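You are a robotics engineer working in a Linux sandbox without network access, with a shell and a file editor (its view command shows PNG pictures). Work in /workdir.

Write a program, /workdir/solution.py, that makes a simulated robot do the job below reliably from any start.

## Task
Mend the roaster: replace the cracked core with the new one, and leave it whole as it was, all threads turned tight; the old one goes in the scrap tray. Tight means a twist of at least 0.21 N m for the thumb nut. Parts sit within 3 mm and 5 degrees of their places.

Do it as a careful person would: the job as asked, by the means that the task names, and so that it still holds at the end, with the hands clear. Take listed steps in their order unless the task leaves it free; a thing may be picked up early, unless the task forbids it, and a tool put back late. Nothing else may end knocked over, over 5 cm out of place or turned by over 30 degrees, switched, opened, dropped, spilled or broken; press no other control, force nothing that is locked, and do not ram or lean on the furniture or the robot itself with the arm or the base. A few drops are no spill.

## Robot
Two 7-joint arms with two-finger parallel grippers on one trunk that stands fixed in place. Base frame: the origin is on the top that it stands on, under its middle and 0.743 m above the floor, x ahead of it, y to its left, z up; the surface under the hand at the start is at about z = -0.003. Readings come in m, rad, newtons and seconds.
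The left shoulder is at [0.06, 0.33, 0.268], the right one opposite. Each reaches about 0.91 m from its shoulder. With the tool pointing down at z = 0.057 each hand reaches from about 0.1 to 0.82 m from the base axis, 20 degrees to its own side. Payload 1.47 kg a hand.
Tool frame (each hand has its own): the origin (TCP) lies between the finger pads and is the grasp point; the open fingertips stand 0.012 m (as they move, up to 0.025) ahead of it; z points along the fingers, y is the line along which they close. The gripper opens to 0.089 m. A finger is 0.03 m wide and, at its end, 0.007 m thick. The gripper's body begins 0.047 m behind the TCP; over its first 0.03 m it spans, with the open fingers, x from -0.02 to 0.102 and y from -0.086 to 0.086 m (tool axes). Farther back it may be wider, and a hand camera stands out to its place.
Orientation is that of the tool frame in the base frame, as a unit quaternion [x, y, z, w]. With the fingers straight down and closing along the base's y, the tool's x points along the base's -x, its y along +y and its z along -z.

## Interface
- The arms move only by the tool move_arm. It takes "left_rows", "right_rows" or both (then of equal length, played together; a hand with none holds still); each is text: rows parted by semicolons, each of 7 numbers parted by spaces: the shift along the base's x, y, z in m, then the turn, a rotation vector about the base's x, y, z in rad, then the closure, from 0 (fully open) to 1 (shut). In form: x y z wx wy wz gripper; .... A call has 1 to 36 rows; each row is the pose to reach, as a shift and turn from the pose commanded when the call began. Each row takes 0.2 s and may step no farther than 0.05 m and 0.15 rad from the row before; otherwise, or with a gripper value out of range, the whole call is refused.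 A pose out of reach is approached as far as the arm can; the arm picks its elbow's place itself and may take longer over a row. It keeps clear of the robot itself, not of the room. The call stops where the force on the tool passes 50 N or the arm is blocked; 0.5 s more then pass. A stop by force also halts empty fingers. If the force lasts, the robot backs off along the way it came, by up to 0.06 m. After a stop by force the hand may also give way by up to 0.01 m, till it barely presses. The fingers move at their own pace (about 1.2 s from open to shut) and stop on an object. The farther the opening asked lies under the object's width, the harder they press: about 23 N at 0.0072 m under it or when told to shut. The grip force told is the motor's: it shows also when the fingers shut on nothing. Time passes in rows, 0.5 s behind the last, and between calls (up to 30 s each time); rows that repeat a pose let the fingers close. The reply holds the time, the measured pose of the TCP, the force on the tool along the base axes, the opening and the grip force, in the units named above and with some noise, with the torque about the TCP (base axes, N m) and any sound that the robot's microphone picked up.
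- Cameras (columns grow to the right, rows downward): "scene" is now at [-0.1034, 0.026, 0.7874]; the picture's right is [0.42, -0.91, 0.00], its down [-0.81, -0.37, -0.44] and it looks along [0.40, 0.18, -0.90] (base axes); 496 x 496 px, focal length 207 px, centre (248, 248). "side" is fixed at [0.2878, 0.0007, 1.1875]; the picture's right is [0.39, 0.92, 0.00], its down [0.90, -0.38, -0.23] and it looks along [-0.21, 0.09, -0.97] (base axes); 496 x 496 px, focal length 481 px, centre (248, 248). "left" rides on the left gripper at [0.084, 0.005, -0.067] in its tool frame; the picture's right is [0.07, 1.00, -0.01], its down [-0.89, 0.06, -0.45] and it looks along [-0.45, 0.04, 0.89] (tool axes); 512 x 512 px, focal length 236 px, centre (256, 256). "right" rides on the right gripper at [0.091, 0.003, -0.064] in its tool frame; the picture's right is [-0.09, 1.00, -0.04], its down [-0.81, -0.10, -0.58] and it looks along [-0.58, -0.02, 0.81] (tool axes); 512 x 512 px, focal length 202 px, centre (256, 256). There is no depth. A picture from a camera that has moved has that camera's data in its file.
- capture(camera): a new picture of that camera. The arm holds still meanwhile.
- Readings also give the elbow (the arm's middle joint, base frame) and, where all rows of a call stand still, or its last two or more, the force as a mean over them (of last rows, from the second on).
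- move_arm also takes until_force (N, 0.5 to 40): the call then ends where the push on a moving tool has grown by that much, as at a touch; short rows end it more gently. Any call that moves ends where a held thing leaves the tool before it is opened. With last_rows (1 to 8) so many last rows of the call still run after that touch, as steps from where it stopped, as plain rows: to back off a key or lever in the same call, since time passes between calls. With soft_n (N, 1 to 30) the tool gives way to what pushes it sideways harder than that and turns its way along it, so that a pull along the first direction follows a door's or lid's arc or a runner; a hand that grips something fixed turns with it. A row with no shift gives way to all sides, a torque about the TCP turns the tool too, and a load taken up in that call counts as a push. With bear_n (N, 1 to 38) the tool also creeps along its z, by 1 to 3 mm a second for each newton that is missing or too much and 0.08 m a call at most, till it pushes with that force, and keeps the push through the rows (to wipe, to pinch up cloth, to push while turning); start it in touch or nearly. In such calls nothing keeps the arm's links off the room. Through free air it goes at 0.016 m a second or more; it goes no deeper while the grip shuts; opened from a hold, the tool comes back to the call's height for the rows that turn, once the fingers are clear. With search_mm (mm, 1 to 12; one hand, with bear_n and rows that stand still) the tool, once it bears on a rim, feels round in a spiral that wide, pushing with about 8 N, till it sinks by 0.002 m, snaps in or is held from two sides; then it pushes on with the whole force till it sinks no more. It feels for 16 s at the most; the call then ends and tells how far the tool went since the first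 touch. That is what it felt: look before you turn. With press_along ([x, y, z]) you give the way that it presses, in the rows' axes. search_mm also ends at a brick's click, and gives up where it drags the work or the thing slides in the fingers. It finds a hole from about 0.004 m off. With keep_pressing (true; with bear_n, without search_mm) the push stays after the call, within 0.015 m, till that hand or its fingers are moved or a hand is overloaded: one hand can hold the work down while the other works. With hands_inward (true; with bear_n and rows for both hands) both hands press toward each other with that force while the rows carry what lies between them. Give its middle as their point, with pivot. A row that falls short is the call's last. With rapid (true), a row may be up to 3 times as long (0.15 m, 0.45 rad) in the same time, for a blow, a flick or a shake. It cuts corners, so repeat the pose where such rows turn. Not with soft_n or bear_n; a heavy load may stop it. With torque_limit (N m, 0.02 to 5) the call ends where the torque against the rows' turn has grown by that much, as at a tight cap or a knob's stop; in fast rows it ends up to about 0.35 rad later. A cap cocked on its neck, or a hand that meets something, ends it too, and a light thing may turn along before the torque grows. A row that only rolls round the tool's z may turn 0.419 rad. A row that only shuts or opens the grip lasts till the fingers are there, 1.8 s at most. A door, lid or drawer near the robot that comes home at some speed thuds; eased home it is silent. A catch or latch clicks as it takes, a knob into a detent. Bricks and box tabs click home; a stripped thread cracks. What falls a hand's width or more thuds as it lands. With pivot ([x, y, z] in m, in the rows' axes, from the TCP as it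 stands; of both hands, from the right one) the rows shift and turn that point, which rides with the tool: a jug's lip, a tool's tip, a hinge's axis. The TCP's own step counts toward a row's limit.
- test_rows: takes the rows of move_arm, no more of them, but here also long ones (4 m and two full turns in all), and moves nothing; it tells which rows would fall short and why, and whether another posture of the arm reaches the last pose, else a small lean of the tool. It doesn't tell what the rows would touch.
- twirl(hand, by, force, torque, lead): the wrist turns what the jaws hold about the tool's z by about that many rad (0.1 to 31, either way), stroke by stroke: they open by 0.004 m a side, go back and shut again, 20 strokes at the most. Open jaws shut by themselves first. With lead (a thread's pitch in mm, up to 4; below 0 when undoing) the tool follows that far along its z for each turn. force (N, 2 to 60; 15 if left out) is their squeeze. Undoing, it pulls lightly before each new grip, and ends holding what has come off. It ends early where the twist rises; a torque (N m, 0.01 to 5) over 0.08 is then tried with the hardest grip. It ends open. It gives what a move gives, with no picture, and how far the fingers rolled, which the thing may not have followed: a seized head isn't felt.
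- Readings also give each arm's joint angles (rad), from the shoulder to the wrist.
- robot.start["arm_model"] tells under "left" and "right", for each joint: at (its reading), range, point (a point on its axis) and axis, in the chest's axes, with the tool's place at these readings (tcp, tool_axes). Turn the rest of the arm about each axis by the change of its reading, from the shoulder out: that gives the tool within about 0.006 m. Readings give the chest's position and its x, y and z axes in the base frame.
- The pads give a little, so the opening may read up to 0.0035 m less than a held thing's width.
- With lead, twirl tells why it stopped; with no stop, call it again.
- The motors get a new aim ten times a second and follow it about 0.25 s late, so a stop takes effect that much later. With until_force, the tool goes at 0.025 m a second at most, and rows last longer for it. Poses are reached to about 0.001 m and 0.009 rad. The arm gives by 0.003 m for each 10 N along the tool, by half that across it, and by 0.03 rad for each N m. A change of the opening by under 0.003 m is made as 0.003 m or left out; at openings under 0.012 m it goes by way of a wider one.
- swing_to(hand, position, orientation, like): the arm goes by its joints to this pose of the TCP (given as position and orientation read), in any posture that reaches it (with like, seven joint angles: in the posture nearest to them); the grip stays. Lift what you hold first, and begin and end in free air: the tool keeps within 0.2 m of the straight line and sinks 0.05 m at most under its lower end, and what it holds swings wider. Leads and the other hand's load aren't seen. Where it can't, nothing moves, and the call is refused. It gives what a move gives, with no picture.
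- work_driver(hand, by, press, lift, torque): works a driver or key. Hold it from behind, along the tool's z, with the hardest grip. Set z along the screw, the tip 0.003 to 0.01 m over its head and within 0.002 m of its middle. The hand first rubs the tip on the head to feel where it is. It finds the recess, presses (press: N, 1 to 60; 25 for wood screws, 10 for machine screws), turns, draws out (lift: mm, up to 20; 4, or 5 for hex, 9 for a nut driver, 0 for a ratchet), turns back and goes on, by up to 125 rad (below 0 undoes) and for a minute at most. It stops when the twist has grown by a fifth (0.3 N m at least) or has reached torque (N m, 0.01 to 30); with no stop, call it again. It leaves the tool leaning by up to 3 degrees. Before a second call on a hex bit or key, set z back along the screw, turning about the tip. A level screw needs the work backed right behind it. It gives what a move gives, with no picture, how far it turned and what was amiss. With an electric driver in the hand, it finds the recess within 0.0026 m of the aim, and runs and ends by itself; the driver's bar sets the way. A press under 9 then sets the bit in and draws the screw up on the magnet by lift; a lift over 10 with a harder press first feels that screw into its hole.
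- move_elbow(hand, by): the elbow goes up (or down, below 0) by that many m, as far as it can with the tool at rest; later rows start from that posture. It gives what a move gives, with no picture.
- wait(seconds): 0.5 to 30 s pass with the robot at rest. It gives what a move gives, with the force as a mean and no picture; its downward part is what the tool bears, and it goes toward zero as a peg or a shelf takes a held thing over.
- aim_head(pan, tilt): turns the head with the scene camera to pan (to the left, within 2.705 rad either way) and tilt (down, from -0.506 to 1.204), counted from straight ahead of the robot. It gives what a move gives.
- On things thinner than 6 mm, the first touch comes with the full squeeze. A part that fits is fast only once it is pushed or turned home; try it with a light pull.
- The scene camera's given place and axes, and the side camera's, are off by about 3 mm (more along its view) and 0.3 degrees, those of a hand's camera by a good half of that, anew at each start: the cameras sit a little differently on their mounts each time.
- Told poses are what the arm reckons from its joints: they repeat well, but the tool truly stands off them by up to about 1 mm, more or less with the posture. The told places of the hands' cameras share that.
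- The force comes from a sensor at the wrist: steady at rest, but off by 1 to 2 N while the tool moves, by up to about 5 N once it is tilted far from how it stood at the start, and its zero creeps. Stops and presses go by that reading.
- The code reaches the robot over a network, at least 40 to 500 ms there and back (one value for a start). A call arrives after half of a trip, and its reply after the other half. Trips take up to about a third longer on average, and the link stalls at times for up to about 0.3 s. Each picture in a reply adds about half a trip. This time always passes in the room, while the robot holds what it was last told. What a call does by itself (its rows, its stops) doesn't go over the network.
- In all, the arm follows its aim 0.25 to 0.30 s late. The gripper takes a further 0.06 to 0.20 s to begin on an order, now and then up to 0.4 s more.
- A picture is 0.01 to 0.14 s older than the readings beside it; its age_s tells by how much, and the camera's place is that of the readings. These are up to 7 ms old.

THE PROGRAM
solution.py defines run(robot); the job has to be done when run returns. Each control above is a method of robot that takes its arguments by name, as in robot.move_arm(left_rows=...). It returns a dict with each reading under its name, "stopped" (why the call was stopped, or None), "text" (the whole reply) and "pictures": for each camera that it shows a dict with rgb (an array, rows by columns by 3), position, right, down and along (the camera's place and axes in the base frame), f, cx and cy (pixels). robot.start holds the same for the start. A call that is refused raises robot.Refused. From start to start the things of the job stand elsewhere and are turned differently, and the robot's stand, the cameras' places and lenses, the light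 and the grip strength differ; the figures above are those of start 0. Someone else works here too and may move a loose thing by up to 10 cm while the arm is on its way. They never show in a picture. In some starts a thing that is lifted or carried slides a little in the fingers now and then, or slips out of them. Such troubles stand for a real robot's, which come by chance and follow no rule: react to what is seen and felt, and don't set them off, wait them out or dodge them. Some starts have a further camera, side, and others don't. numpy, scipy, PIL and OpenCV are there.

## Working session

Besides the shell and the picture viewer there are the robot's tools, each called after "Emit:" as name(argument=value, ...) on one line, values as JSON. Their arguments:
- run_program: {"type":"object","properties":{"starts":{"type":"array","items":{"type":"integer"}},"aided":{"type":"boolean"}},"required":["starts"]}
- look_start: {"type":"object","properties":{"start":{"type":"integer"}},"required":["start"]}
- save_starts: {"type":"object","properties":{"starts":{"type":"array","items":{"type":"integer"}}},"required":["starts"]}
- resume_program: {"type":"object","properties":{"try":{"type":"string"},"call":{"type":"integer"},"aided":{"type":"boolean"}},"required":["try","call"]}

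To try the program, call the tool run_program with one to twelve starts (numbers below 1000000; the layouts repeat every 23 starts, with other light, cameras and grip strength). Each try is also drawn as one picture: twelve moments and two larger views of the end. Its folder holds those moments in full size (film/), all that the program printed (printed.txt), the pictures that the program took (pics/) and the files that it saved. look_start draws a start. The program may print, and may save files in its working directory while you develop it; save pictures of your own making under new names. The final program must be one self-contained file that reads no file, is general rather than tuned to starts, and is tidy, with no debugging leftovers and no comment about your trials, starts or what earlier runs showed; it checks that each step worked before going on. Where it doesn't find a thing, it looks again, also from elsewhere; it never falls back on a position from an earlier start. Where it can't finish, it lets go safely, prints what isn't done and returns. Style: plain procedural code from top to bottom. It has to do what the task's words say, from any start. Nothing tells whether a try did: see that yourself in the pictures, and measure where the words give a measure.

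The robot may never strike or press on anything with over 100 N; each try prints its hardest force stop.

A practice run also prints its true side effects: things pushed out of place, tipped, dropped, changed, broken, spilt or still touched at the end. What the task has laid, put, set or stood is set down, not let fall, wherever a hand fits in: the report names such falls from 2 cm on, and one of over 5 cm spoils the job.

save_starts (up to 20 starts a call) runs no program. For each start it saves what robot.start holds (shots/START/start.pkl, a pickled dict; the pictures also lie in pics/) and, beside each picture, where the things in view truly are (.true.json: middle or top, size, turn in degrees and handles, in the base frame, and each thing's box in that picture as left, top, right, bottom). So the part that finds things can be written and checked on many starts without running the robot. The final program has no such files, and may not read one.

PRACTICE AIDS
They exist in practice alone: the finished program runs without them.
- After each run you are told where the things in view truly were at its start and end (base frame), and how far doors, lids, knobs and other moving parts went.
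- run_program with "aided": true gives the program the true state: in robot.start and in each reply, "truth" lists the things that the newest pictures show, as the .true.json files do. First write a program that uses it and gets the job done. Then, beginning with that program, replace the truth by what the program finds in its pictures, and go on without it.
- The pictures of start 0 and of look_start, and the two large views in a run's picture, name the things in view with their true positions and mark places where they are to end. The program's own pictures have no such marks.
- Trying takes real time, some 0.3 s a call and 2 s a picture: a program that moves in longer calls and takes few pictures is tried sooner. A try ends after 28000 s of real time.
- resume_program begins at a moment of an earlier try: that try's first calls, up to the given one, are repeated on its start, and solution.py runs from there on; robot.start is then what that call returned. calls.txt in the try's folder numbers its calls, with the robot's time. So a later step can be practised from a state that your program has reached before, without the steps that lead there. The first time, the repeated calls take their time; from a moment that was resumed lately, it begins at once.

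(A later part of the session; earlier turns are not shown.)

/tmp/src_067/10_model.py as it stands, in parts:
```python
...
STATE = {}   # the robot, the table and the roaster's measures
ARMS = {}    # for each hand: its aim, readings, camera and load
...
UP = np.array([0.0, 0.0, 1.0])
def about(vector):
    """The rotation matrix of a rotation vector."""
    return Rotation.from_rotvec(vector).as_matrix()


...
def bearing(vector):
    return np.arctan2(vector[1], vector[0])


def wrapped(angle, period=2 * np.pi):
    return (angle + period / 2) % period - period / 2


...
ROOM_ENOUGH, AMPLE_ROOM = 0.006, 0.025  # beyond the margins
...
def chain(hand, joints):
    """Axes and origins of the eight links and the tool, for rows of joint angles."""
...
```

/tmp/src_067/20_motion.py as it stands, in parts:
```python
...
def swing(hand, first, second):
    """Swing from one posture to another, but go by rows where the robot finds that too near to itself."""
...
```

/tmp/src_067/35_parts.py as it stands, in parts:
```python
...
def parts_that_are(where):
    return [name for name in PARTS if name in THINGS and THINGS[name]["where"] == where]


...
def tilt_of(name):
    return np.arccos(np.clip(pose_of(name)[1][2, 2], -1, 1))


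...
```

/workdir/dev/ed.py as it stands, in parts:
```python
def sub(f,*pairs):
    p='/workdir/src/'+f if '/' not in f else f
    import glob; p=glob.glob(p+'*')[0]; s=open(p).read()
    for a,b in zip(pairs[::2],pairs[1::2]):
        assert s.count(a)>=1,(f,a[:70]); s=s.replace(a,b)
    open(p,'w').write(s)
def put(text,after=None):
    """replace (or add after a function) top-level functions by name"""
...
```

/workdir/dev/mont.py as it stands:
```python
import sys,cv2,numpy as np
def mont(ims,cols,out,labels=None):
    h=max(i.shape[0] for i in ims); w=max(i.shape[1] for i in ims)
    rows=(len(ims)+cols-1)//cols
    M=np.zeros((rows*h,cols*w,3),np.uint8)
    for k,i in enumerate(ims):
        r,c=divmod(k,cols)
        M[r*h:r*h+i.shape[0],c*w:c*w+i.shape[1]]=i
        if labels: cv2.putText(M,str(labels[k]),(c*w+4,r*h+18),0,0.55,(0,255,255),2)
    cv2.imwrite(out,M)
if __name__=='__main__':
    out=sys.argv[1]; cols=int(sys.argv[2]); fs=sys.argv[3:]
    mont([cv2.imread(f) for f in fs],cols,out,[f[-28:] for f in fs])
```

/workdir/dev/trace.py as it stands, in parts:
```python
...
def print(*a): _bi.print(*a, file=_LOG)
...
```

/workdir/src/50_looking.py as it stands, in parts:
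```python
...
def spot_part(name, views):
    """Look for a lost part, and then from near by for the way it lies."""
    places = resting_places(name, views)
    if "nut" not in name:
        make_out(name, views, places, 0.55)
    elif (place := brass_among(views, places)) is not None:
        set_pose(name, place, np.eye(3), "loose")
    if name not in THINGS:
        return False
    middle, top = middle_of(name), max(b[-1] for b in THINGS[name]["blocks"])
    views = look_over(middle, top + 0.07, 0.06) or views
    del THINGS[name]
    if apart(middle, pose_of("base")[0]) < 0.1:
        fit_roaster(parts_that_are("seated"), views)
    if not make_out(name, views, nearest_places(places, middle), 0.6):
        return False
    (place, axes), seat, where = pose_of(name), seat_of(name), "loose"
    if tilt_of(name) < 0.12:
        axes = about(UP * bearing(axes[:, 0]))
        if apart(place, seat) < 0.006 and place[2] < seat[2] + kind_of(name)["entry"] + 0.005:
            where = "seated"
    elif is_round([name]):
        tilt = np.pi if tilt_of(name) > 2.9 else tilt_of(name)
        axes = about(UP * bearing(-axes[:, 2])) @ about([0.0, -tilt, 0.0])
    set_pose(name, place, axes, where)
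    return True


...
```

```bash
cd /workdir && dev/calls.sh 68 169 200 219 190; sed -n 1,82p src/40_room.py; sed -n 130,264p src/10_model.py; sed -n '/^def best_turn/,/^def find(/p' src/36_fitting.py
```

```text
#200 315.4 swing r [0.1791,0.159,0.2701] y1.57 F[0.,0.5,0.1] Mz0.0 g0.0439/0 q[1.21,0.09,0.13,1.81,-0.01,1.24,-0.23] dq0.05
   fit base+ seated 0.83 d[-0.5,0.1,0.5] true [0.173, 0.16] -99.0 z1.5
   fit lid seated 0.85 d[-0.,-0.2,0.] err[-1.2,0.3,1.2] tilt 0/0.0
#202 316.8 r [0.1778,0.1597,0.2454] y1.57 F[0.1,0.2,0.2] Mz0.0 g0.0439/0
   fit base+ seated 0.84 d[-0.,-0.,0.3] true [0.173, 0.16] -99.0 z1.4
   fit lid seated 0.85 d[0.,-0.1,0.] err[-1.2,0.2,1.] tilt 0/0.0
#204 318.3 r [0.1778,0.1596,0.2453] y1.57 F[-0.1,0.3,0.4] Mz0.0 g0.0439/0
#205 320.4 r [0.1777,0.1591,0.2208] y1.57 F[0.1,0.4,0.2] Mz0.01 g0.0439/0 until=3.0
#206 322.1 r [0.1777,0.159,0.2206] y1.57 F[0.1,0.5,0.4] Mz0.01 g0.0207/28
#207 323.6 r [0.1778,0.1591,0.232] y1.57 F[0.1,0.4,-0.2] Mz0.0 g0.0207/28 err[-0.1,0.3,4.4]t0/0.0 until=9.0
#208 324.7 r [0.1773,0.159,0.2707] y1.57 F[-0.1,0.5,-0.3] Mz-0.01 g0.0207/28 err[-0.6,0.2,4.1]t0/0.0
  plan right aside room 0.022 lean 0.00 stroke -0.0 [0.465,-0.35,-0.006]
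#209 327.0 swing r [0.2956,-0.2047,0.4674] y0.98 F[0.1,0.3,-0.2] Mz-0.01 g0.0207/28 q[1.02,-0.62,-0.29,1.85,-0.17,1.88,-0.25] dq0.03 err[-0.3,0.7,3.8]t0/0.4
#210 331.1 swing r [0.4651,-0.3497,0.2609] y-2.35 F[0.2,0.3,0.1] Mz0.0 g0.0207/28 q[1.,-0.41,-0.92,2.18,-0.34,1.24,2.59] dq0.09 err[-0.2,0.3,4.3]t0/0.1
#211 332.4 swing r [0.4648,-0.3503,0.1305] y-2.35 F[0.,0.3,-0.3] Mz0.0 g0.0207/28 q[1.04,-0.15,-1.09,2.42,-0.18,0.8,2.44] dq0.01 err[-0.5,0.5,4.9]t0/0.2
   fit lid right 0.56 d[-0.2,-0.,-2.8] err[-0.7,-0.5,1.1] tilt 0/0.2
   fit lid right 0.61 d[-0.9,-0.6,-3.] err[-1.3,-1.1,0.9] tilt 0/2.1
   fit lid right 0.61 d[-0.,-0.,-0.] err[-1.4,-1.1,0.8] tilt 0/2.3
   fit lid right 0.65 d[4.,4.3,-4.7] err[-0.5,-0.3,-0.2] tilt 0/2.4
   fit lid right 0.60 d[-0.3,-0.3,0.2] err[-0.8,-0.5,-0.] tilt 0/2.5
   fit lid right 0.58 d[-3.3,-3.,-2.] err[0.2,0.6,2.4] tilt 0/6.1
   fit lid right 0.55 d[-0.1,-0.1,0.] err[0.1,0.5,2.5] tilt 0/5.9
   fit lid right 0.60 d[6.4,6.5,-5.3] err[-1.9,-1.9,1.] tilt 0/3.9
   fit lid right 0.58 d[0.2,0.2,-0.1] err[-1.7,-1.7,0.9] tilt 0/3.3
   fit lid right 0.55 d[-6.9,-6.6,-3.4] err[0.5,0.8,2.7] tilt 0/7.6
   fit lid right 0.55 d[-0.2,-0.2,0.] err[0.3,0.7,2.7] tilt 0/7.0
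   fit lid right 0.29 d[7.8,8.,-7.2] err[-4.,-3.9,1.9] tilt 0/27.2
   fit lid right 0.29 d[-0.5,-0.5,-2.3] err[-4.4,-4.4,-0.4] tilt 0/27.4
   fit lid right 0.67 d[-6.9,-7.,-4.3] err[4.,4.,4.4] tilt 0/27.9
   fit lid right 0.43 d[-0.3,-0.3,0.6] err[3.7,3.7,5.] tilt 0/27.0
#213 334.3 r [0.4648,-0.3502,0.1312] y-2.35 F[0.,0.4,0.1] Mz0.01 g0.0207/28 err[-0.1,0.2,2.5]t2/0.1
#214 338.4 r [0.4647,-0.3503,0.0491] y-2.35 F[0.1,0.8,-0.1] Mz-0.01 g0.0207/27 err[-0.2,0.1,2.4]t2/0.1 until=3.0
#215 340.1 r [0.4645,-0.3504,0.0444] y-2.35 F[-0.1,0.6,-0.1] Mz0.0 g0.0207/28 err[-0.4,0.,1.7]t1/0.1 until=3.0 TOUCH
#216 341.3 r [0.4647,-0.3502,0.0442] y-2.35 F[0.2,0.6,0.3] Mz0.0 g0.0207/27 err[-0.2,0.2,1.5]t0/0.1 until=3.0 TOUCH
#217 342.6 r [0.4647,-0.3502,0.0442] y-2.35 F[0.1,0.7,0.3] Mz0.0 g0.0439/0
#218 344.1 r [0.465,-0.3502,0.1092] y-2.35 F[0.1,0.5,0.4] Mz0.0 g0.0439/0
   fit lid loose 0.87 d[0.9,0.3,-0.6] err[0.8,0.5,0.5] tilt 0/0.0
== STEP 3 yoke aside after call 219 t 344.1 scale 0.9779 table -0.0059


# ---------------------------------------------------------------- the room

CELL = 0.005
GRID = np.stack(np.meshgrid(np.arange(-0.7, 0.9, CELL), np.arange(-1.0, 1.0, CELL), indexing="ij"), -1)
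TABLE_LENGTH, TABLE_DEPTH = 1.18, 0.715
WALL_GAP, FENCE_GAP = 0.03, -0.03
CLUTTER_HEIGHT = 0.29
TRAY_FLOOR, TRAY_RIM = 0.004, 0.03
TRAY_MARGIN = 0.047  # from the outside of its wall to the axis of a core in it


def grid_at(z):
    return np.dstack([GRID, np.full(GRID.shape[:2], z)])


def fit_table(views):
    """The middle and turn of the table, by its four edges in the head's pictures."""
    mounts = np.array([[0.06, 0.36], [0.06, -0.36]])
    reach = np.array([TABLE_DEPTH, TABLE_LENGTH]) / 2
    size = np.round(2 * reach / CELL).astype(int)
    images = [view["tones"] for view in views]
    near_mounts = grid_at(0)[(np.abs(GRID - [0.1, 0]) < [0.12, 0.4]).all(2)]
    colours = [np.nanmedian(sample(image, project(view, near_mounts), np.nan), axis=0)
               for view, image in zip(views, images)]

    def best_at(yaw):
        score = np.zeros(GRID.shape[:2], np.float32)
        flats = [sample(image, project(view, grid_at(STATE["table"]) @ about(UP * yaw).T), np.nan)
                 for view, image in zip(views, images)]
        for flat, colour in zip(flats, colours):
            flat = (flat - colour) * np.float32([0.3, 1.5, 1.0])
            unlike = np.sqrt((flat ** 2).sum(2))
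            for axis in (0, 1):
                step = np.sqrt(((np.roll(flat, 2, axis) - np.roll(flat, -2, axis)) ** 2).sum(2))
                step = step / (step + 0.12) - 0.2
                box = (size[1], 1) if axis == 0 else (1, size[0])
                for way in (1, -1):
                    bare = np.exp(-(np.roll(unlike, 3 * way, axis) / 0.25) ** 2)
                    edge = cv2.boxFilter(np.nan_to_num(step * bare), -1, box, normalize=False)
                    score += np.roll(edge, -way * (size[axis] // 2), axis)
        for mount in mounts @ about(UP * yaw)[:2, :2]:
            score[(np.abs(GRID - mount) > reach).any(2)] = -1
        score = cv2.GaussianBlur(score, (0, 0), 1.0)
        cell = np.unravel_index(score.argmax(), score.shape)
        return score[cell], yaw, tuple(about(UP * yaw) @ at_height(GRID[cell], 0))

    rough = max(best_at(yaw) for yaw in np.radians(np.arange(-24, 25, 2)))[1]
    _, yaw, middle = max(best_at(rough + turn) for turn in np.radians(np.arange(-1.5, 1.6, 0.5)))
    return np.array(middle), yaw if np.dot(middle, heading(yaw)) > 0.06 else yaw + np.pi


def inside(blocks, margin=0.0):
    """Which cells of the table lie under some blocks."""
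    return block_distances(grid_at(STATE["table"] - 0.4), blocks).min(2) < margin


def depth_in(mask):
    """How far each cell lies within a mask."""
    return cv2.distanceTransform(mask.astype(np.uint8), cv2.DIST_L2, 5) * CELL


def opened(mask, radius):
    """The parts of a mask that have room for a disc."""
    return depth_in(depth_in(mask) <= radius) <= radius


def set_out_room(middle, yaw):
    """Note the table, the walls beside it and the robot's feet on it."""
    back, left = heading(yaw), heading(yaw + np.pi / 2)
    SHAPES["table"] = [block(middle, STATE["table"], 0.3, TABLE_DEPTH, TABLE_LENGTH, yaw)]
    SHAPES["walls"] = [
        block(middle + back * (TABLE_DEPTH / 2 + FENCE_GAP + 0.5), 2.0, 0.0, 1.0, 4.0, yaw),
        block(middle + left * (TABLE_LENGTH / 2 + WALL_GAP + 0.5), 2.0, 0.0, 4.0, 1.0, yaw)]
    SHAPES["feet"] = [block([0, 0], 0.04, 0.052), block([-0.016, 0], 0.135, 0.005, 0.16, 0.05)] + [
        block(arm["shoulder"], 0.005, 0.0, 0.175, 0.135) for arm in ARMS.values()]
    STATE.update(back=back, top=inside(SHAPES["table"], -0.31) & ~inside(SHAPES["feet"], 0.005))
    draw_map([])


def flat_tones(view, z):
    return joints, np.linalg.norm(miss, axis=1)


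def levelled(hand, joints):
    """Much the same postures, with the fingers down and the upper arm not quite upright."""
    joints = np.array(joints)
    joints[:, 1] = np.copysign(np.maximum(np.abs(joints[:, 1]), 0.09), joints[:, 1])
    down = -chain(hand, joints)[0][:, 4, 2]
    joints[:, 4] = -SIDE[hand] * np.arctan2(down[:, 1], down[:, 0])
    joints[:, 5] = np.arccos(np.clip(down[:, 2], -1, 1))
    return joints


def is_easy(joints):
    """Which postures are well away from the wrist's singularity and from a flipped shoulder."""
    return ((np.abs(joints[..., 2]) < 1.8) & (np.abs(joints[..., 4]) < 1.4)
            & (np.abs(joints[..., 5] - 1.15) < 0.9))


def random_postures(hand, count):
    """Up to so many easy postures with the fingers down."""
    low = [-2.95, -1.6, -1.8, 0.9, 0, 0, -2.9]
    high = [2.95, 1.3, 1.8, 3.05, 0, 0, 2.9]
    postures = levelled(hand, STATE["dice"].uniform(low, high, (count, 7)))
    return postures[is_easy(postures)]


def tip_reach(gap):
    """How far the fingertips stand ahead of the TCP at an opening."""
    return np.sqrt(0.055 ** 2 - (gap / 2 - 0.0089) ** 2) - 0.030


def finger_balls(gap):
    """Balls round both sides of the gripper, from its body to the corners of the fingertips."""
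    y, z = gap / 2, tip_reach(gap)
    side = np.array([[0, 0.024, -0.088, 0.034], [0, y / 2 + 0.043, -0.07, 0.022],
                     [0, y + 0.002, z - 0.03, 0.015], [0, y + 0.02, z - 0.06, 0.018],
                     [0.009, y + 0.003, z - 0.006, 0.006], [-0.009, y + 0.003, z - 0.006, 0.006]])
    return np.c_[side, side * [1, -1, 1, 1]].reshape(-1, 4)


def hand_balls(hand, gap):
    """Balls (x, y, z, radius) round the hand, in tool axes.

    The first eight are the berth that the robot keeps from itself, which is
    that of open fingers; then come the camera, the box on the other side and the
    body, and last the fingers.
    """
    camera = ARMS[hand]["eye"] + [0.004, 0.0, -0.008]
    side = np.array([[0, 0.047, 0.017, 0.025], [0, 0.055, -0.054, 0.032], [0, 0.07, -0.071, 0.027]])
    return np.vstack([[-0.016, 0, -0.1, 0.06], [*camera, 0.028], side, side * [1, -1, 1, 1],
                      [*camera, 0.02], [0.065, 0, -0.095, 0.016], [-0.039, 0, -0.1, 0.027],
                      [0, 0, -0.128, 0.042], finger_balls(gap)])


def arm_balls(hand, joints=None, outfit=None):
    """Centres and radii of the balls round an arm; the outfit is its hand and load."""
    joints = ARMS[hand]["joints"] if joints is None else joints
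    outfit = outfit_of(hand) if outfit is None else outfit
    balls = np.vstack([LINK_BALLS * [1, 1, -SIDE[hand], 1, 1],
                       np.c_[np.full(len(outfit), 8), outfit]])
    links = balls[:, 0].astype(int)
    axes, origins = chain(hand, joints)
    centres = origins[:, links] + np.einsum("nkij,kj->nki", axes[:, links], balls[:, 1:4])
    return centres, balls[:, 4]


def load_balls(name, hold):
    """Balls round a part in tool axes, given its pose in the tool's frame."""
    load = STATE["scale"] * np.array(kind_of(name)["balls"])
    return np.c_[hold[0] + load[:, :3] @ hold[1].T, load[:, 3]]


def outfit_of(hand):
    return np.vstack([hand_balls(hand, ARMS[hand]["gap"])]
                     + [load_balls(name, hold_of(name)) for name in parts_that_are(hand)])


def block(centre, top, radius=0.0, length=0.0, width=0.0, yaw=0.0, foot=-1.0):
    """An upright box, grown by a radius; with no length or width it is a cylinder."""
    return [centre[0], centre[1], yaw, length / 2, width / 2, radius, foot, top]


def block_distances(points, blocks):
    """The distance from each point to each block."""
    x, y, yaw, half_length, half_width, radius, foot, top = np.array(blocks, np.float32).T
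    points = points.astype(np.float32)[..., None]
    dx, dy, z = points[..., 0, :] - x, points[..., 1, :] - y, points[..., 2, :]
    along = np.abs(dx * np.cos(yaw) + dy * np.sin(yaw)) - half_length
    across = np.abs(dy * np.cos(yaw) - dx * np.sin(yaw)) - half_width
    level = corner_distance(along, across) - radius
    return corner_distance(level, np.maximum(foot - z, z - top))


def corner_distance(first, second):
    outside = np.sqrt(np.maximum(first, 0) ** 2 + np.maximum(second, 0) ** 2)
    return outside + np.minimum(np.maximum(first, second), 0)


def ball_distances(centres, radii, others, other_radii):
    """For each posture, the least gap between its balls and some other balls."""
    gaps = (cdist(centres.reshape(-1, 3), others) - other_radii).min(1)
    return (gaps.reshape(centres.shape[:2]) - radii).min(1)


def obstacles(skip=()):
    """The blocks in the room, but for those that skip holds or names."""
    standing = {name: thing["blocks"] for name, thing in THINGS.items() if thing["where"] not in ARMS}
    return [b for name, blocks in {**SHAPES, **standing}.items() if name not in skip
            for b in blocks if b not in skip]


def slack(hand, joints, outfit, skip=(), alone=False):
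    """For each posture, the room to spare beyond the safety margins, in m.

    The fingers and their load may touch the things named in skip; alone
    leaves out the moving links of the other arm.
    """
    joints = np.atleast_2d(joints)
    centres, radii = arm_balls(hand, joints, outfit)
    gaps = []
    for part, left_out, margin in ((slice(UPPER_ARM, BERTH), (), 0.01), (slice(BODY, FINGERS), (), 0.003),
                                   (slice(FINGERS, None), skip, 0.003)):
        nearest = np.minimum(block_distances(centres[:, part], obstacles(left_out)).min(2),
                             clutter_distances(centres[:, part]))
        gaps.append((nearest - radii[part]).min(1) - margin)
    others, other_radii = arm_balls(OTHER[hand])
    fixed = np.vstack([np.c_[others[0], other_radii][:UPPER_ARM if alone else None], MAST_BALLS])
    gaps.append(ball_distances(centres[:, UPPER_ARM:], radii[UPPER_ARM:], fixed[:, :3], fixed[:, 3])
                - SELF_MARGIN)
    own = np.linalg.norm(centres[:, WRIST:, None] - centres[:, None, :FOREARM], axis=3)
    gaps.append((own - radii[WRIST:, None] - radii[:FOREARM]).min((1, 2)) - SELF_MARGIN)
    low, high = ARMS[hand]["range"]
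    gaps.append(0.15 * (np.minimum(joints - low, high - joints).min(1) - 0.08))
    return np.min(gaps, axis=0)
def best_turn(names, views):
    """The turn about their axis at which the parts' edges agree best with the pictures."""
    place, axes = pose_of(names[0])
    turns = about(np.outer(np.radians(np.arange(-90, 90, 1.5)), UP))
    support = 0.0
    for name in names:
        rows = np.vstack(kind_of(name)["edges"])
        ends = [place + (on_part(name, points) - place) @ turns.transpose(0, 2, 1)
                for points in (rows[:, :3], rows[:, :3] + 1e-3 * rows[:, 3:])]
        support = support + sum(edge_support(view, *ends) for view in views)
    return turns[np.argmax(support)] @ axes


def find(names, views, places, growth=0.0, least=0.6):
```

```bash
cd /workdir && cat dev/common.py | head -80; cat dev/ed.py
```

```text
import sys,glob,pickle,json,time
sys.path.insert(0,'/workdir/dev')
from mont import mont
for f in sorted(glob.glob('/workdir/src/*.py')): exec(compile(open(f).read(),f,'exec'))
np.set_printoptions(precision=4,suppress=True,linewidth=200)
def fake(d):
    STATE.update(table=-0.005,dice=np.random.default_rng(0))
    for h in SIDE:
        ARMS[h]=dict(shoulder=np.array([.06,.33*SIDE[h],.268]),joints=np.array(d[h+'_joint angles']),gap=d[h+'_finger_gap'],load=np.zeros((0,4)),eye=np.array([.087,0,-.066]),range=np.array([[-3.054, -2.024, -3.054, -0.052, -3.054, -1.658, -3.054],[3.054, 2.059, 3.054, 3.159, 3.054, 3.106, 3.054]]))
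def poly(im,view,P,col=(0,255,0),k=1,closed=True,th=1):
    uv=project(view,np.array(P)); 
    cv2.polylines(im,[np.round(((uv+.5)*k-.5)*16).astype(np.int32)],closed,col,th,cv2.LINE_AA,4)
def load(run,n):
    r=glob.glob('/workdir/runs/'+(run if isinstance(run,str) else '%03d_*'%run))[0]
    d=pickle.load(open(f'{r}/c{int(n):03d}.pkl','rb'))
    (c,p),=d['pictures'].items(); p['rgb']=cv2.imdecode(p['rgb'],1); d['camera']=c; d['picture']=p
    return d
def truth(n):
    T={}
    for m in (n%23,n%23+23):
      for f in sorted(glob.glob(f'/workdir/shots/{m}/pics/*.true.json')):
        for t in json.load(open(f))['things']:
            if 'centre' in t or t['name'] not in T: T[t['name']]=t
    z0=T['roaster base']['foot_top_z'][0]; T['z0']=z0; T['s']=(T['roaster lid']['foot_top_z'][1]-z0)/.22; T['c']=at_height(T['roaster jacket']['centre'],z0); T['yaw']=np.radians(T['roaster base']['yaw'])
    return T
def shot(n): return pickle.load(open(f'/workdir/shots/{n}/start.pkl','rb'))
def boot(n):
    class R: start=shot(n)
    begin(R); return R.start
def oldview(run,n):
    """view from an early run (no saved arm state)"""
    r=glob.glob('/workdir/runs/'+(run if isinstance(run,str) else '%03d_*'%run))[0]
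    st=int(r.split('start')[-1]); d=load(run,n); h=d['camera']; p=d['picture']; S=shot(st); p0=S['pictures'][h]
    A=lambda p:np.array([p[k] for k in('right','down','along')]).T
    t0=Rotation.from_quat(S[h+'_orientation']).as_matrix(); tool=Rotation.from_matrix(A(p)@A(p0).T@t0).as_matrix(); eye=(p0['position']-np.array(S[h+'_position']))@t0
    gap=.0887; q=np.array(S[h+'_joint angles'])
    import re
    for l in open((glob.glob(r+'/log.txt')+[r+'/printed.txt'])[0]):
        m=re.match(r'#(\d+) \S+ \S+ '+h+r'.* g([\d.]+)/',l)
        if m and int(m[1])<n:
            gap=float(m[2]); mq=re.search(r' q\[(.*?)\]',l)
            if mq: q=np.array(eval('['+mq[1]+']'))
    ARMS[h].update(tool=tool,position=p['position']-tool@eye,gap=gap); ARMS[h]['joints']=solve_joints(h,q,ARMS[h]['position'],tool,30)[0][0]
    v=as_view(h,p); v['truth']=d['truth']; return v
def whole(T,names=None):
    STATE['scale']=T['s']; STATE['table']=T['z0']; ax=about(UP*T['yaw'])
    for n in names or list(PARTS)[:-1]: set_pose(n,T['c']+T['s']*ax@PARTS[n][1],ax,'seated')
def draw(v,names=None,k=2,crop=None,col=(0,255,0),im=None):
    if im is None:
        im=np.clip(v['smooth'],0,255).astype(np.uint8)[...,::-1].copy()
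        m=np.isnan(v['tones'][...,0]).astype(np.uint8); im[(m-cv2.erode(m,np.ones((3,3))))>0]=(255,0,255)
        im=cv2.resize(im,None,fx=k,fy=k,interpolation=cv2.INTER_CUBIC)
    P=[project(v,outline(n,v)[:,:3]) for n in (list(THINGS) if names is None else names)]
    P=(np.vstack(P)+.5)*k-.5 if P else np.zeros((0,2))
    for p in P: cv2.circle(im,tuple(np.round(p*16).astype(int).tolist()),20,col,-1,cv2.LINE_AA,4)
    if crop and len(P):
        c=np.clip((P.min(0)+P.max(0))/2,crop/2,im.shape[0]-crop/2).astype(int); im=im[c[1]-crop//2:c[1]+crop//2,c[0]-crop//2:c[0]+crop//2]
    return im
TN={'base':'roaster base','cracked core':'cracked core','new core':'new core','jacket':'roaster jacket','yoke':'clamp yoke','lid':'roaster lid'}
def from_truth(tr,T):
    THINGS.clear(); nuts=['first nut','second nut']
    for t in tr:
        n=[k for k in TN if TN[k]==t['name']] or ([nuts.pop(0)] if t['name']=='thumb nut' else [])
        if n and 'centre' in t:
            p=at_height(t['centre'],t['foot_top_z'][0]) if n[0]!='base' else T['c']
            set_pose(n[0],p,about(UP*np.radians(t['yaw'])),'seated')
def residuals(name,v):
    K=kind_of(name); out=[]; E,W=K['edges'],K['walls']
    for e,w in [([e],[]) for e in E]+[([np.zeros((0,6))],[w]) for w in W]:
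        K['edges'],K['walls']=e,w
        try: R=outline(name,v)
        except Exception: R=[]
        K['edges'],K['walls']=E,W
        if len(R)<3: out.append((np.nan,np.nan)); continue
        u=project(v,R[:,:3]); n=project(v,R[:,:3]+1e-3*R[:,3:])-u; n=n[:,::-1]*[1,-1]/np.linalg.norm(n,axis=1,keepdims=True)
        n*=np.sign(((u-u.mean(0))*n).sum(1))[:,None] if w else -1
        o,f=nearest_edges(v,u,n,3); mm=((R[:,:3]-v['position'])@v['axes'][:,2])/v['f']*1000
        out.append((np.median((o*mm)[f]) if f.any() else np.nan,f.mean()))
    return np.array(out)
def revive(run,start,n,step=None):
def sub(f,*pairs):
    p='/workdir/src/'+f if '/' not in f else f
    import glob; p=glob.glob(p+'*')[0]; s=open(p).read()
    for a,b in zip(pairs[::2],pairs[1::2]):
        assert s.count(a)>=1,(f,a[:70]); s=s.replace(a,b)
    open(p,'w').write(s)
def put(text,after=None):
    """replace (or add after a function) top-level functions by name"""
    import re,glob
    for body in re.split(r'\n\n\n(?=def )',text.strip('\n')):
        name=re.match(r'def (\w+)',body)[1]
        for key,keep in ((name,False),(after,True)):
            hit=[(p,m) for p in glob.glob('/workdir/src/*.py') for m in [re.search(r'^def %s\(.*?(?=\n\n\n\S|\n*\Z)'%key,open(p).read(),re.S|re.M)] if m]
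            if hit:
                p,m=hit[0]; s=m.string; open(p,'w').write(s[:m.start()]+(m[0]+'\n\n\n')*keep+body+s[m.end():]); break
        else: raise KeyError(name)
        after=name
def drop(name):
    import re,glob
    for p in glob.glob('/workdir/src/*.py'):
        s=open(p).read(); t=re.sub(r'\n\n\ndef %s\(.*?(?=\n\n\n\S|\n*\Z)'%name,'',s,count=1,flags=re.S)
        if t!=s: open(p,'w').write(t); return
    raise KeyError(name)
```

```bash
cd /workdir && cat > dev/carries.py <<'E'
import re,glob,sys,numpy as np,collections
R=collections.defaultdict(list)
for run in sys.argv[1:]:
  for f in sorted(glob.glob('/workdir/runs/%03d_start*/log.txt'%int(run))):
    pos={}; cur=None; step=None
    for l in open(f):
        m=re.match(r'== STEP (\d+) (.*?) after',l)
        if m: step=(int(m[1]),m[2])
        m=re.match(r'#(\d+) ([\d.]+) (move_|swing) (\w).*? \[([^\]]*)\].* g([\d.]+)/(\d+)',l)
        if not m: continue
        p=np.array(eval('['+m[5]+']')); h=m[4]
        if m[3]=='swing' and int(m[7])>8:
            if cur is None: cur=[pos[h]]; R[step].append(cur)
            cur.append(p)
        elif m[3]!='swing': cur=None
        pos[h]=p
for s in sorted(R):
    C=[np.array(c) for c in R[s]]
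    ln=[np.linalg.norm(np.diff(c,axis=0),axis=1).sum() for c in C]; d=[np.linalg.norm((c[0]-c[-1])[:2]) for c in C]
    ex=[c[:,2].max()-max(c[0,2],c[-1,2]) for c in C]
    print(s,len(C),'dist %.2f path %.2f (max %.2f) ends z %.2f extra med %.2f p80 %.2f max %.2f legs %.1f'%(np.mean(d),np.mean(ln),max(ln),np.mean([max(c[0,2],c[-1,2]) for c in C]),np.median(ex),np.percentile(ex,80),max(ex),np.mean([len(c)-1 for c in C])))
E
python3 dev/carries.py 62 63; sed -n 80,140p dev/common.py; sed -n 1,27p src/10_model.py; sed -n 66,96p src/10_model.py; sed -n 105,146p src/40_room.py
```

```text
(0, 'first nut aside') 26 dist 0.22 path 0.31 (max 0.46) ends z 0.24 extra med 0.00 p80 0.03 max 0.05 legs 1.7
(1, 'second nut aside') 29 dist 0.22 path 0.42 (max 1.26) ends z 0.23 extra med 0.00 p80 0.14 max 0.39 legs 2.0
(2, 'lid aside') 24 dist 0.27 path 0.42 (max 0.80) ends z 0.28 extra med 0.00 p80 0.06 max 0.12 legs 2.2
(3, 'yoke aside') 25 dist 0.32 path 0.63 (max 1.50) ends z 0.24 extra med 0.13 p80 0.19 max 0.25 legs 2.7
(4, 'jacket aside') 24 dist 0.32 path 0.51 (max 1.02) ends z 0.36 extra med 0.05 p80 0.13 max 0.16 legs 2.3
(5, 'cracked core tray') 24 dist 0.37 path 0.49 (max 0.90) ends z 0.32 extra med 0.00 p80 0.08 max 0.16 legs 1.9
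(6, 'new core seated') 24 dist 0.33 path 0.44 (max 0.69) ends z 0.32 extra med 0.04 p80 0.08 max 0.13 legs 2.2
(7, 'jacket seated') 23 dist 0.31 path 0.43 (max 0.85) ends z 0.36 extra med 0.04 p80 0.08 max 0.15 legs 2.0
(8, 'yoke seated') 25 dist 0.33 path 0.61 (max 1.11) ends z 0.23 extra med 0.13 p80 0.19 max 0.27 legs 2.5
(9, 'first nut seated') 25 dist 0.22 path 0.32 (max 0.72) ends z 0.23 extra med 0.00 p80 0.03 max 0.12 legs 1.9
(10, 'second nut seated') 23 dist 0.23 path 0.35 (max 1.08) ends z 0.24 extra med 0.00 p80 0.05 max 0.20 legs 1.7
(15, 'lid seated') 23 dist 0.26 path 0.41 (max 0.85) ends z 0.28 extra med 0.00 p80 0.05 max 0.12 legs 2.2
def revive(run,start,n,step=None):
    """restore the program's state at capture n of a run; gives the view"""
    r='%03d_start%d'%(run,start); boot(start if start<46 else start%23)
    ss=[int(l.split()[2]) for l in open(f'/workdir/runs/{r}/log.txt') if l.startswith('== STEP') and int(l.split('after call ')[1].split()[0])<=n]
    if ss or step is not None:
        d=pickle.load(open(f'/workdir/runs/{r}/step%02d.pkl'%(ss[-1] if step is None else step),'rb'))
        for k in d: globals()[k].update(d[k])
    for a in ARMS.values(): a.setdefault('trail',[])
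    if step is not None: return
    d=load(r,n); THINGS.clear(); THINGS.update(d['THINGS']); ARMS.update(d['ARMS']); SHAPES.update(d['SHAPES']); STATE.update(scale=d['scale'],table=d['table'])
    for a in ARMS.values(): a.setdefault('trail',[])
    v=as_view(d['camera'],d['picture']); v['truth']=d.get('truth'); return v
def plan_map(title='',k=2,extra=()):
    im=np.zeros(GRID.shape[:2]+(3,),np.uint8)+40
    im[STATE['top']]=(120,120,120); im[STATE['seen']&STATE['top']]=(150,150,220); im[STATE['bare']]=(235,235,235); im[STATE['clutter']<0]=(60,60,200)
    for n,c in (('walls',(0,60,100)),('feet',(0,0,0)),('tray',(200,120,0))): 
        if n in SHAPES: im[inside(SHAPES[n])]=c
    for n,t in THINGS.items():
        if t['where'] not in ARMS: im[inside(t['blocks'])]=(0,150,0)
    im=cv2.resize(im[::-1,::-1],None,fx=k,fy=k,interpolation=cv2.INTER_NEAREST)
    px=lambda p:(int((GRID.shape[1]-.5-(p[1]-GRID[0,0,1])/CELL)*k),int((GRID.shape[0]-.5-(p[0]-GRID[0,0,0])/CELL)*k))
    for n in THINGS:
        if 'rod' not in n and THINGS[n]['where']=='loose': cv2.putText(im,n[0]+n.split()[-1][:1],px(pose_of(n)[0]),0,.5,(0,0,255),1,cv2.LINE_AA)
    for n,p,r in extra: cv2.circle(im,px(p),int(r/CELL*k),(255,0,255),1,cv2.LINE_AA); cv2.putText(im,n[0],px(p),0,.45,(160,0,160),1,cv2.LINE_AA)
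    c=px(SHAPES['table'][0][:2]); w,h=int(.7/CELL*k),int(.5/CELL*k)
    im=im[max(c[1]-h,0):c[1]+h,max(c[0]-w,0):c[0]+w].copy(); im=cv2.copyMakeBorder(im,0,2*h-im.shape[0],0,2*w-im.shape[1],0)
    cv2.putText(im,str(title),(4,16),0,.6,(0,255,255),1,cv2.LINE_AA); return im
def tile(ims,cols,name='/workdir/pics/m.png'):
    ims=list(ims)+[ims[0]*0]*(-len(ims)%cols); cv2.imwrite(name,np.vstack([np.hstack(ims[i:i+cols]) for i in range(0,len(ims),cols)]))
def picview(run,start,name,gap=FULL_GAP):
    """a view from a saved picture of a clean run"""
    b='/workdir/runs/%03d_start%d/pics/%s'%(run,start,name); p=json.load(open(b+'.json')); p['rgb']=cv2.imread(b+'.png')[...,::-1]; h=name.split('_')[1]
    p0=json.load(open(sorted(glob.glob('/workdir/runs/%03d_start%d/pics/*_%s.json'%(run,start,h)))[0]))
    A=lambda p:np.array([p[k] for k in('right','down','along')]).T
    tool=Rotation.from_matrix(A(p)@A(p0).T@np.diag([-1.,1,-1])).as_matrix(); a=ARMS[h]
    a.update(tool=tool,position=p['position']-tool@a['eye'],gap=gap); a['mounts']=a['mounts']+[np.zeros(3)]*5
    q,m=solve_joints(h,seed_postures(h,np.tile(a['position'],(20,1)),np.tile(tool,(20,1,1))),a['position'],tool,20); a['joints']=q[m.argmin()]
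    return as_view(h,p)
"""Mend the roaster: strip it, scrap the cracked core, fit the new one, rebuild it.

The head and the hands' cameras map the table and find the parts, by laying
models of them on the edges in the pictures. Each grip and each swing is planned
against that map. Each step is checked by eye or by feel; after a setback the
hands draw back and the step is taken up again from how things then stand.
"""

from itertools import product, takewhile

import cv2
import numpy as np
from scipy import ndimage
from scipy.spatial.distance import cdist
from scipy.spatial.transform import Rotation

STATE = {}   # the robot, the table and the roaster's measures
ARMS = {}    # for each hand: its aim, readings, camera and load
THINGS = {}  # for each part of the roaster: where it is
SHAPES = {}  # for each other thing in the room: the blocks that stand for it


# ---------------------------------------------------------------- geometry

UP = np.array([0.0, 0.0, 1.0])



# --------------------------------------------------------------- arm model

SIDE = {"left": 1.0, "right": -1.0}
OTHER = {"left": "right", "right": "left"}
FULL_GAP = 0.0887
FLANGE_TO_TCP = 0.1498
JOINT_STEPS = np.array([[0, 0, 0], [0, 0, 0], [0, 0, 0.293], [0.0525, 0, 0],
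                        [-0.0775, 0, 0.3425], [0, 0, 0], [-0.076, 0, 0.097]])
JOINT_WEIGHTS = np.array([1.0, 1.2, 0.8, 0.8, 0.4, 0.4, 0.3])
# Balls (link, x, y, z, radius) round the right arm; the left is its mirror image.
LINK_BALLS = np.array([
    [0, 0, 0, -0.24, 0.064], [0, -0.06, 0, -0.235, 0.03], [0, 0, 0, -0.18, 0.06],
    [0, 0, 0, -0.11, 0.05], [1, 0, 0, -0.085, 0.05], [1, 0, 0, -0.002, 0.06],
    [2, 0, 0.04, 0, 0.053], [2, 0, 0.072, 0, 0.055], [2, 0, 0.075, 0.06, 0.05],
    [2, 0, 0.07, 0.115, 0.052], [2, 0, 0.03, 0.115, 0.05], [2, 0, 0, 0.105, 0.048],
    [2, 0, 0, 0.16, 0.047], [3, 0, 0, -0.085, 0.047], [3, 0.01, 0.01, -0.04, 0.048],
    [3, 0.0525, 0.025, 0, 0.052], [3, 0.0525, -0.02, 0, 0.048], [4, 0, -0.063, 0, 0.053],
    [4, -0.038, -0.063, 0.042, 0.048], [4, -0.0775, -0.063, 0.085, 0.051],
    [4, -0.0775, 0, 0.09, 0.046], [4, -0.0775, 0, 0.145, 0.044], [5, 0, 0, -0.145, 0.044],
    [5, 0, -0.025, -0.105, 0.038], [5, 0, -0.062, -0.055, 0.034], [5, 0, -0.05, 0, 0.048],
    [6, 0, 0.015, 0, 0.048], [6, -0.04, 0.01, 0.012, 0.044], [6, -0.076, 0, 0.015, 0.045],
    [6, -0.076, 0, 0.065, 0.04]])
# Where the balls of each section begin; the hand's follow the links'.
UPPER_ARM, FOREARM, WRIST, BERTH, BODY, FINGERS = 6, 14, 23, 30, 38, 46
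SELF_MARGIN, SWING_MARGIN, NARROW_MARGIN = 0.008, 0.02, 0.008
ROOM_ENOUGH, AMPLE_ROOM = 0.006, 0.025  # beyond the margins
MAST_BALLS = np.array([[-0.01 - 0.145 * t, 0, 0.13 + 0.55 * t, 0.022]
                       for t in np.linspace(0, 1, 18)] + [[-0.135, 0, 0.8, 0.08]])


def add_to_map(view):
    """Note what a picture shows of the table: where it is bare, and where clutter stands."""
    flat = flat_tones(view, STATE["table"])
    steep = apart(GRID.T, view["position"]).T < 1.3 * view["position"][2]
    seen = np.isfinite(flat[..., 0]) & steep & STATE["top"]
    light = np.nan_to_num(flat[..., 0])
    ripple = np.abs(light - cv2.blur(light * seen, (5, 5)) / (cv2.blur(1.0 * seen, (5, 5)) + 1e-6))
    unlike = unlike_table(flat)
    alike = cv2.medianBlur(np.float32(np.nan_to_num(unlike)), 3) < 0.38
    bare = opened(seen & (ripple < 0.06) & alike, 0.02)
    pieces = ndimage.label(bare)[0]
    bare &= np.bincount(pieces.ravel())[pieces] * CELL ** 2 > 0.008
    if np.isfinite(unlike).any():
        STATE["bare"] |= bare & (STATE["clutter"] > 0 if view["camera"] in ARMS else True)
        STATE["seen"] |= seen
    STATE["mapped"].append(view)
    note_clutter()


def draw_map(views):
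    """Map the table afresh from some pictures."""
    nothing = np.zeros(GRID.shape[:2], bool)
    STATE.update(seen=nothing.copy(), bare=nothing.copy(), clutter=np.float32(~nothing), mapped=[])
    for view in views:
        add_to_map(view)


def note_clutter():
    """Large patches that are neither bare nor explained count as tall things."""
    strange = STATE["seen"] & ~STATE["bare"] & ~inside(obstacles(("table", "walls")), 0.02)
    clutter = opened(strange, 0.04)
    clutter = strange & (depth_in(~clutter) < 0.02)
    STATE["clutter"] = np.minimum(depth_in(~clutter), 1.0) - depth_in(clutter)


def clutter_distances(points):
    """The distance to the clutter, whose upper part leans back as a standing leaflet does."""
    places = points - 0.28 * np.clip(points[..., 2:] - 0.1, 0, 0.2) * STATE["back"]
    cells = (places[..., 1::-1] - GRID[0, 0, ::-1]) / CELL
    return corner_distance(sample(STATE["clutter"], cells, 1.0), points[..., 2] - CLUTTER_HEIGHT)
```

```bash
cd /workdir && python3 - <<'E'
import re,glob,numpy as np
D=[]
for f in sorted(glob.glob('/workdir/runs/06[23]_start*/log.txt')):
    pos={};q={};t0=None;last=None;lag=[];rows=[]
    for l in open(f):
        m=re.match(r'#(\d+) ([\d.]+) (move_|swing|captu) (\w)(.*)',l)
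        if not m: continue
        t=float(m[2]);h=m[4]
        if m[3]!='captu':
            p=np.array(eval(re.search(r'\[[^\]]*\]',m[5])[0]))
            if m[3]=='swing':
                Q=np.array(eval(re.search(r' q(\[[^\]]*\])',l)[1])); dq=float(re.search(r'dq([\d.]+)',l)[1])
                D.append((np.linalg.norm(p-pos[h]) if h in pos else 0,t-t0 if last==('swing',h) and 'cpu' not in l else np.nan,dq,Q[1],np.abs(Q-q[h]).max() if h in q else 0))
                q[h]=Q
            pos[h]=p
        t0=t;last=(m[3],h)
D=np.array(D); print(len(D),(D[:,2]>0.14).mean(),np.percentile(D[:,2],[50,90,97,99]))
for a,b in zip([0,.05,.09,.15,.25,.5],[.05,.09,.15,.25,.5,2]):
    s=(abs(D[:,3])>=a)&(abs(D[:,3])<b); print('q2',a,b,s.sum(),(D[s,2]>.14).mean().round(3),np.median(D[s,2]))
E=D[np.isfinite(D[:,1])]
for a,b in zip([0,.05,.1,.15,.2,.3,.4],[.05,.1,.15,.2,.3,.4,1]):
    s=(E[:,0]>=a)&(E[:,0]<b); print('len',E[s,0].mean().round(2),s.sum(),np.percentile(E[s,1],[5,25,50]).round(2),np.median(E[s,4]).round(2))
E
```

```text
2010 0.022388059701492536 [0.02 0.08 0.12 0.18]
q2 0 0.05 66 0.106 0.035
q2 0.05 0.09 97 0.093 0.06
q2 0.09 0.15 296 0.088 0.04
q2 0.15 0.25 232 0.004 0.02
q2 0.25 0.5 349 0.003 0.02
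q2 0.5 2 970 0.001 0.02
len 0.03 105 [0.9 1.  1. ] 0.12
len 0.08 86 [1.1  1.13 1.2 ] 0.25
len 0.13 92 [1.2 1.3 1.4] 0.44
len 0.18 119 [1.2 1.5 1.6] 0.58
len 0.25 178 [1.4 1.7 2. ] 0.78
len 0.34 148 [1.4  1.88 2.25] 0.9
len 0.46 111 [1.6 2.1 2.5] 1.04
```

```bash
cd /workdir && python3 - <<'E'
exec(open('dev/ed.py').read())
put('''
def stretches(hand, first, second):
    """Where a swing pauses and ends: a load goes in short stretches, in which it gathers little speed.

    There is no pause where the upper arm is near upright, for there the elbow's place is uncertain.
    """
    track = chain(hand, np.linspace(first, second, 5))[1][:, 8, :2]
    length = np.linalg.norm(np.diff(track, axis=0), axis=1).sum()
    count = int(length / CARRY_STRETCH) if parts_that_are(hand) else 0
    pauses = np.linspace(first, second, count + 2)[1:-1]
    return [*pauses[np.abs(pauses[:, 1]) > 0.17], second]


def swing_along(hand, stops):
    """Swing through some postures; False where the arm strays from them."""
    arm = ARMS[hand]
    for stop in stops:
        arm["trail"].append(stop)
        for joints in stretches(hand, arm["joints"], stop):
            swing(hand, arm["joints"], joints)
            if np.abs(arm["joints"] - joints).max() > 0.14:
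                return False
    return True
''',after='swing')
sub('10','ROOM_ENOUGH, AMPLE_ROOM = 0.006, 0.025  # beyond the margins\n','ROOM_ENOUGH, AMPLE_ROOM = 0.006, 0.025  # beyond the margins\nCARRY_STRETCH = 0.06\n')
sub('50','''    if tilt_of(name) < 0.12:
        axes = about(UP * bearing(axes[:, 0]))
''','''    if tilt_of(name) < 0.12:
        former = bearing(STATE["last seen"][name][1][:, 0])
        axes = about(UP * (former + wrapped(bearing(axes[:, 0]) - former, np.pi)))
''')
E
sed -n '/^def wrapped/,/^$/p' src/10_model.py; cat src/70_nuts.py; sed -n '/^def find_fallen/,/^def places_round/p' src/36_fitting.py
```

```text
def wrapped(angle, period=2 * np.pi):
    return (angle + period / 2) % period - period / 2



# -------------------------------------------------------------- thumb nuts

LEAD = 0.001 / (2 * np.pi)  # m for each rad
THREAD_START = 0.0066       # about how far above its seat a nut takes to the thread
GIVE = 0.00025              # m that the hand gives way for each N beyond the first
EASING = 2 * FACET          # rad back from snug that let the yoke lie level
TWISTS = {"snug": (0.17, 0.17), "tight": (0.24, 0.33)}  # N m: the least that counts, and the aim


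def turn_rows(name, plan, angle, shift):
    """Rows that carry the hand round a nut's axis."""
    arm, upright = ARMS[plan["hand"]], plan["hold"][1][2, 2] < -0.999
    count = int(abs(angle) / (0.41 if upright else 0.14)) + 1
    spoke = (arm["position"] - pose_of(name)[0]) * (not upright)
    return [[*(about(UP * angle * share) @ spoke - spoke + shift * share),
             0.0, 0.0, angle * share, arm["closure"]] for share in np.arange(1, count + 1) / count]


def side_push(hand):
    """The level force with which a gripped nut pushes the hand."""
    return at_height(ARMS[hand]["force"] - ARMS[hand]["idle force"], 0.0)


def turn_nut(name, plan, angle, press=0.0, **options):
    """Turn a gripped nut along its thread; gives how far the hand went, and whether it was stopped.

    The hand gives way to a push from the side, which would drag the roaster.
    """
    hand, push = plan["hand"], side_push(plan["hand"])
    before, rolled = bearing(ARMS[hand]["tool"][:, 0]), ARMS[hand]["joints"][6]
    shift = UP * (LEAD * angle - press) + GIVE * (push - push / max(np.linalg.norm(push), 1.0))
    reply = play(hand, turn_rows(name, plan, angle, shift), **options)
    if not grips(hand):
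        raise Setback(f"the fingers have slipped off the {name}")
    rolled = SIDE[hand] * (ARMS[hand]["joints"][6] - rolled)
    turned = rolled + wrapped(bearing(ARMS[hand]["tool"][:, 0]) - before - rolled)
    place, axes = pose_of(name)
    set_pose(name, place + UP * LEAD * turned, about(UP * turned) @ axes)
    return turned, bool(reply["stopped"])


def keep_posture(plan):
    """Bring the elbow back where it has wandered from its planned place, with the tool at rest."""
    hand = plan["hand"]
    arm = ARMS[hand]
    planned = solve_joints(hand, plan["sweep"][0], arm["aim"], arm["aimed tool"], 8)[0][0]
    elbows = chain(hand, [planned, arm["joints"]])[1][:, 4]
    if np.linalg.norm(elbows[0] - elbows[1]) > 0.025:
        change = planned - arm["joints"]
        nearer = arm["joints"] + change * min(1.0, 0.15 / np.abs(change).max())
        swing_along(hand, solve_joints(hand, nearer, arm["aim"], arm["aimed tool"], 4)[0])


def recheck_nut(name, views):
    """Correct the place of a nut on its rod, and the roaster's where that has gone along."""
    close = level_spread([name], 0.0006, lift=0.001 if views[1:] else 0.0003)
    if (fit([name], views, close, least=0.75) < 0.75
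            and fit([name], views, level_spread([name], 0.002, lift=0.001), least=0.6) < 0.45
            and shown(name, views) > 0.6):
        raise Setback(f"the {name} is no longer between the fingers")
    if apart(pose_of(name)[0], seat_of(name)) > 0.0025:
        shift_model(seated_but(name), at_height(pose_of(name)[0] - seat_of(name), 0.0))


def grip_anew(name, plan, turned):
    """Open, go back by what has been turned since the stroke's beginning, and shut again.

    After a stroke that ran off-centre, the nut is looked at from both of its ends.
    """
    hand = plan["hand"]
    off_centre = np.linalg.norm(side_push(hand)) > 2.5 and np.cos(turned) < 0.9

    def miss():
        return hand_pose(plan["hold"], pose_of(name)[0], plan["axes"])[0] - ARMS[hand]["aim"]

    move(hand, gap=ARMS[hand]["gap"] + 0.009)
    views = [look(hand)] if off_centre else []
    play(hand, turn_rows(name, plan, -turned, miss() - turn_rows(name, plan, -turned, 0.0)[-1][:3]))
    keep_posture(plan)
    set_pose(name, pose_of(name)[0], plan["axes"])
    recheck_nut(name, views + [look(hand)])
    if np.linalg.norm(miss()) > 0.0006:
        move(hand, ARMS[hand]["aim"] + miss())
    close_on(name, hand)


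def comes_away(hand):
    """Whether a gripped nut follows a light pull."""
    height = ARMS[hand]["position"][2]
    pull = height + 0.0025 - ARMS[hand]["aim"][2]
    rise(hand, pull, rest=2)
    if ARMS[hand]["force"][2] > -2.0 and ARMS[hand]["position"][2] > height + 0.0012:
        return True
    rise(hand, -0.0025)
    return False


def unscrew(name, plan):
    """Turn a gripped nut until it is off its thread, and note how far it turned while still on it."""
    hand, total = plan["hand"], 0.0
    for _ in range(int(90 / plan["stroke"])):
        turned, _ = turn_nut(name, plan, plan["stroke"])
        place, axes = pose_of(name)
        start = ARMS[hand]["position"]
        if height_of(name) > THREAD_START - 0.0016 and comes_away(hand):
            set_pose(name, place + ARMS[hand]["position"] - start, axes)
            STATE["threads"].setdefault(name, total)
            return
        total += turned
        grip_anew(name, plan, turned)
    raise Setback(f"the {name} does not come off")


def start_thread(name, plan):
    """Press a nut on its rod and turn it until a light pull no longer lifts it; gives the turn."""
    hand, total = plan["hand"], 0.0
    height = pose_of(name)[0][2]
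    for _ in range(int(-22 / plan["stroke"])):
        turned, _ = turn_nut(name, plan, plan["stroke"], 0.0007, torque_limit=0.2)
        total -= turned
        if total > 4 and comes_away(hand):
            lower(hand, 0.005)
            set_pose(name, at_height(pose_of(name)[0], height), pose_of(name)[1])
            total = 0.0
        grip_anew(name, plan, turned)
        if total > 4:
            return total
    raise Setback(f"the {name} does not take to its thread")


def run_down(name, plan):
    """Run a nut from the start of its thread to just above the yoke."""
    set_pose(name, *pose_of(name), "seated")
    left = np.clip(STATE["threads"].get(name, 0.0) - 4, 28, 37) - start_thread(name, plan)
    stops = 0
    while left > 1 and stops < 3:
        turned, stopped = turn_nut(name, plan, max(plan["stroke"], -left), torque_limit=0.2)
        left, stops = left + turned, (stops + 1) * stopped
        grip_anew(name, plan, turned)


def twist_on(name, hand):
    """The twist with which the fingers tighten a nut, about its own axis."""
    arm = ARMS[hand]
    lever = arm["position"] - pose_of(name)[0]
    return (arm["moment"] - arm["idle moment"] + np.cross(lever, arm["force"] - arm["idle force"]))[2]


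def nip_up(name, plan, aim):
    """Turn a nut on in small steps till the twist reaches an aim; gives the turn and the twists felt."""
    turned, twists = 0.0, np.zeros(0)
    while turned > max(plan["stroke"], -1.1):
        turned += turn_nut(name, plan, -0.05)[0]
        twists = np.r_[twists, twist_on(name, plan["hand"])]
        if np.sum(twists >= aim) > 1 or len(twists) > 5 and twists.max() < 0.12:
            break
    return turned, twists


def ease_back(name, plan, turned):
    """Undo a snug nut a little, so that the yoke lies level again."""
    stroke = min(EASING, -plan["stroke"])
    plan = {**plan, "axes": about(-UP * stroke) @ plan["axes"]}
    turned += stroke
    for _ in range(round(EASING / stroke)):
        grip_anew(name, plan, turned)
        turned = turn_nut(name, plan, stroke)[0]


def tighten(name, goal):
    """Turn a nut that is on its thread tight; or till it bears on the yoke, and a little back."""
    plan = choose_hold(name, ["seated"], [-1])
    if not plan:
        raise Setback(f"no hand can get at the {name}")
    hand, (least, aim), felt = plan["hand"], TWISTS[goal], np.zeros(2)
    if not reach_for(name, plan):
        return False
    close_on(name, hand)
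    stiff = name in STATE["tight"]
    for _ in range(6 + int(-40 / plan["stroke"])):
        if stiff:
            turned, twists = nip_up(name, plan, aim)
            felt, stiff = np.sort(np.r_[felt, twists]), twists.max() > 0.18
        else:
            turned, stiff = turn_nut(name, plan, plan["stroke"], torque_limit=0.16)
            stiff = stiff or height_of(name) < -0.0005
        if felt[-2] >= least or np.sum(felt > 0.16) > 30:
            break
        grip_anew(name, plan, turned)
    if felt[-2] >= least and goal == "snug":
        ease_back(name, plan, turned)
    set_pose(name, *pose_of(name), hand)
    let_go(name, "seated")
    if not (sits_right(name, [look(hand)]) and felt[-2] >= least):
        raise Setback(f"the {name} does not come {goal} on the yoke")
    if goal == "tight":
        STATE["tight"].add(name)
    return True
def find_fallen(name, views, places, least):
    """Look for a part that lies aslant, on its side or upside down, at any of some places."""
    kind, scale, best = fallen_kind_of(name), STATE["scale"], (0.0, THINGS.pop(name, None))
    for tilt, height in kind["rests"]:
        yaws = np.radians(np.arange(0, 360 if tilt < np.pi else 1, 6))
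        turns = about(np.outer(yaws, UP)) @ about([0.0, -tilt, 0.0])
        feet = scale * (UP * height - kind["solids"][0][-1] / 2 * turns[:, :, 2] * [1, 1, 0])
        scores = np.array([fallen_support(name, views, places + foot, axes)
                           for foot, axes in zip(feet, turns)])
        for _ in range(8):
            turn, spot = np.unravel_index(scores.argmax(), scores.shape)
            alike = turns[:, :, 1] @ turns[turn, :, 1] > 0.9
            near = apart(places.T, places[spot]) < min(0.4 * kind["width"], 0.015)
            scores[np.ix_(alike, near)] = -np.inf
            set_pose(name, places[spot] + feet[turn], turns[turn], "loose")
            for shift in (0.002, 0.001):
                spread = free_spread(name, shift, 30 * shift)
                share = fit([name], views, spread, pose_of(name)[1], middle_of(name), least=0.0)
            merit = share + sum(brass_match(name, view) for view in views if "nut" in name)
            if share >= least and merit > best[0] and shown(name, views) > 0.3:
                best = merit, THINGS[name]
            del THINGS[name]
    if best[1]:
        THINGS[name] = best[1]


def places_round(centre, reach, step):
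```

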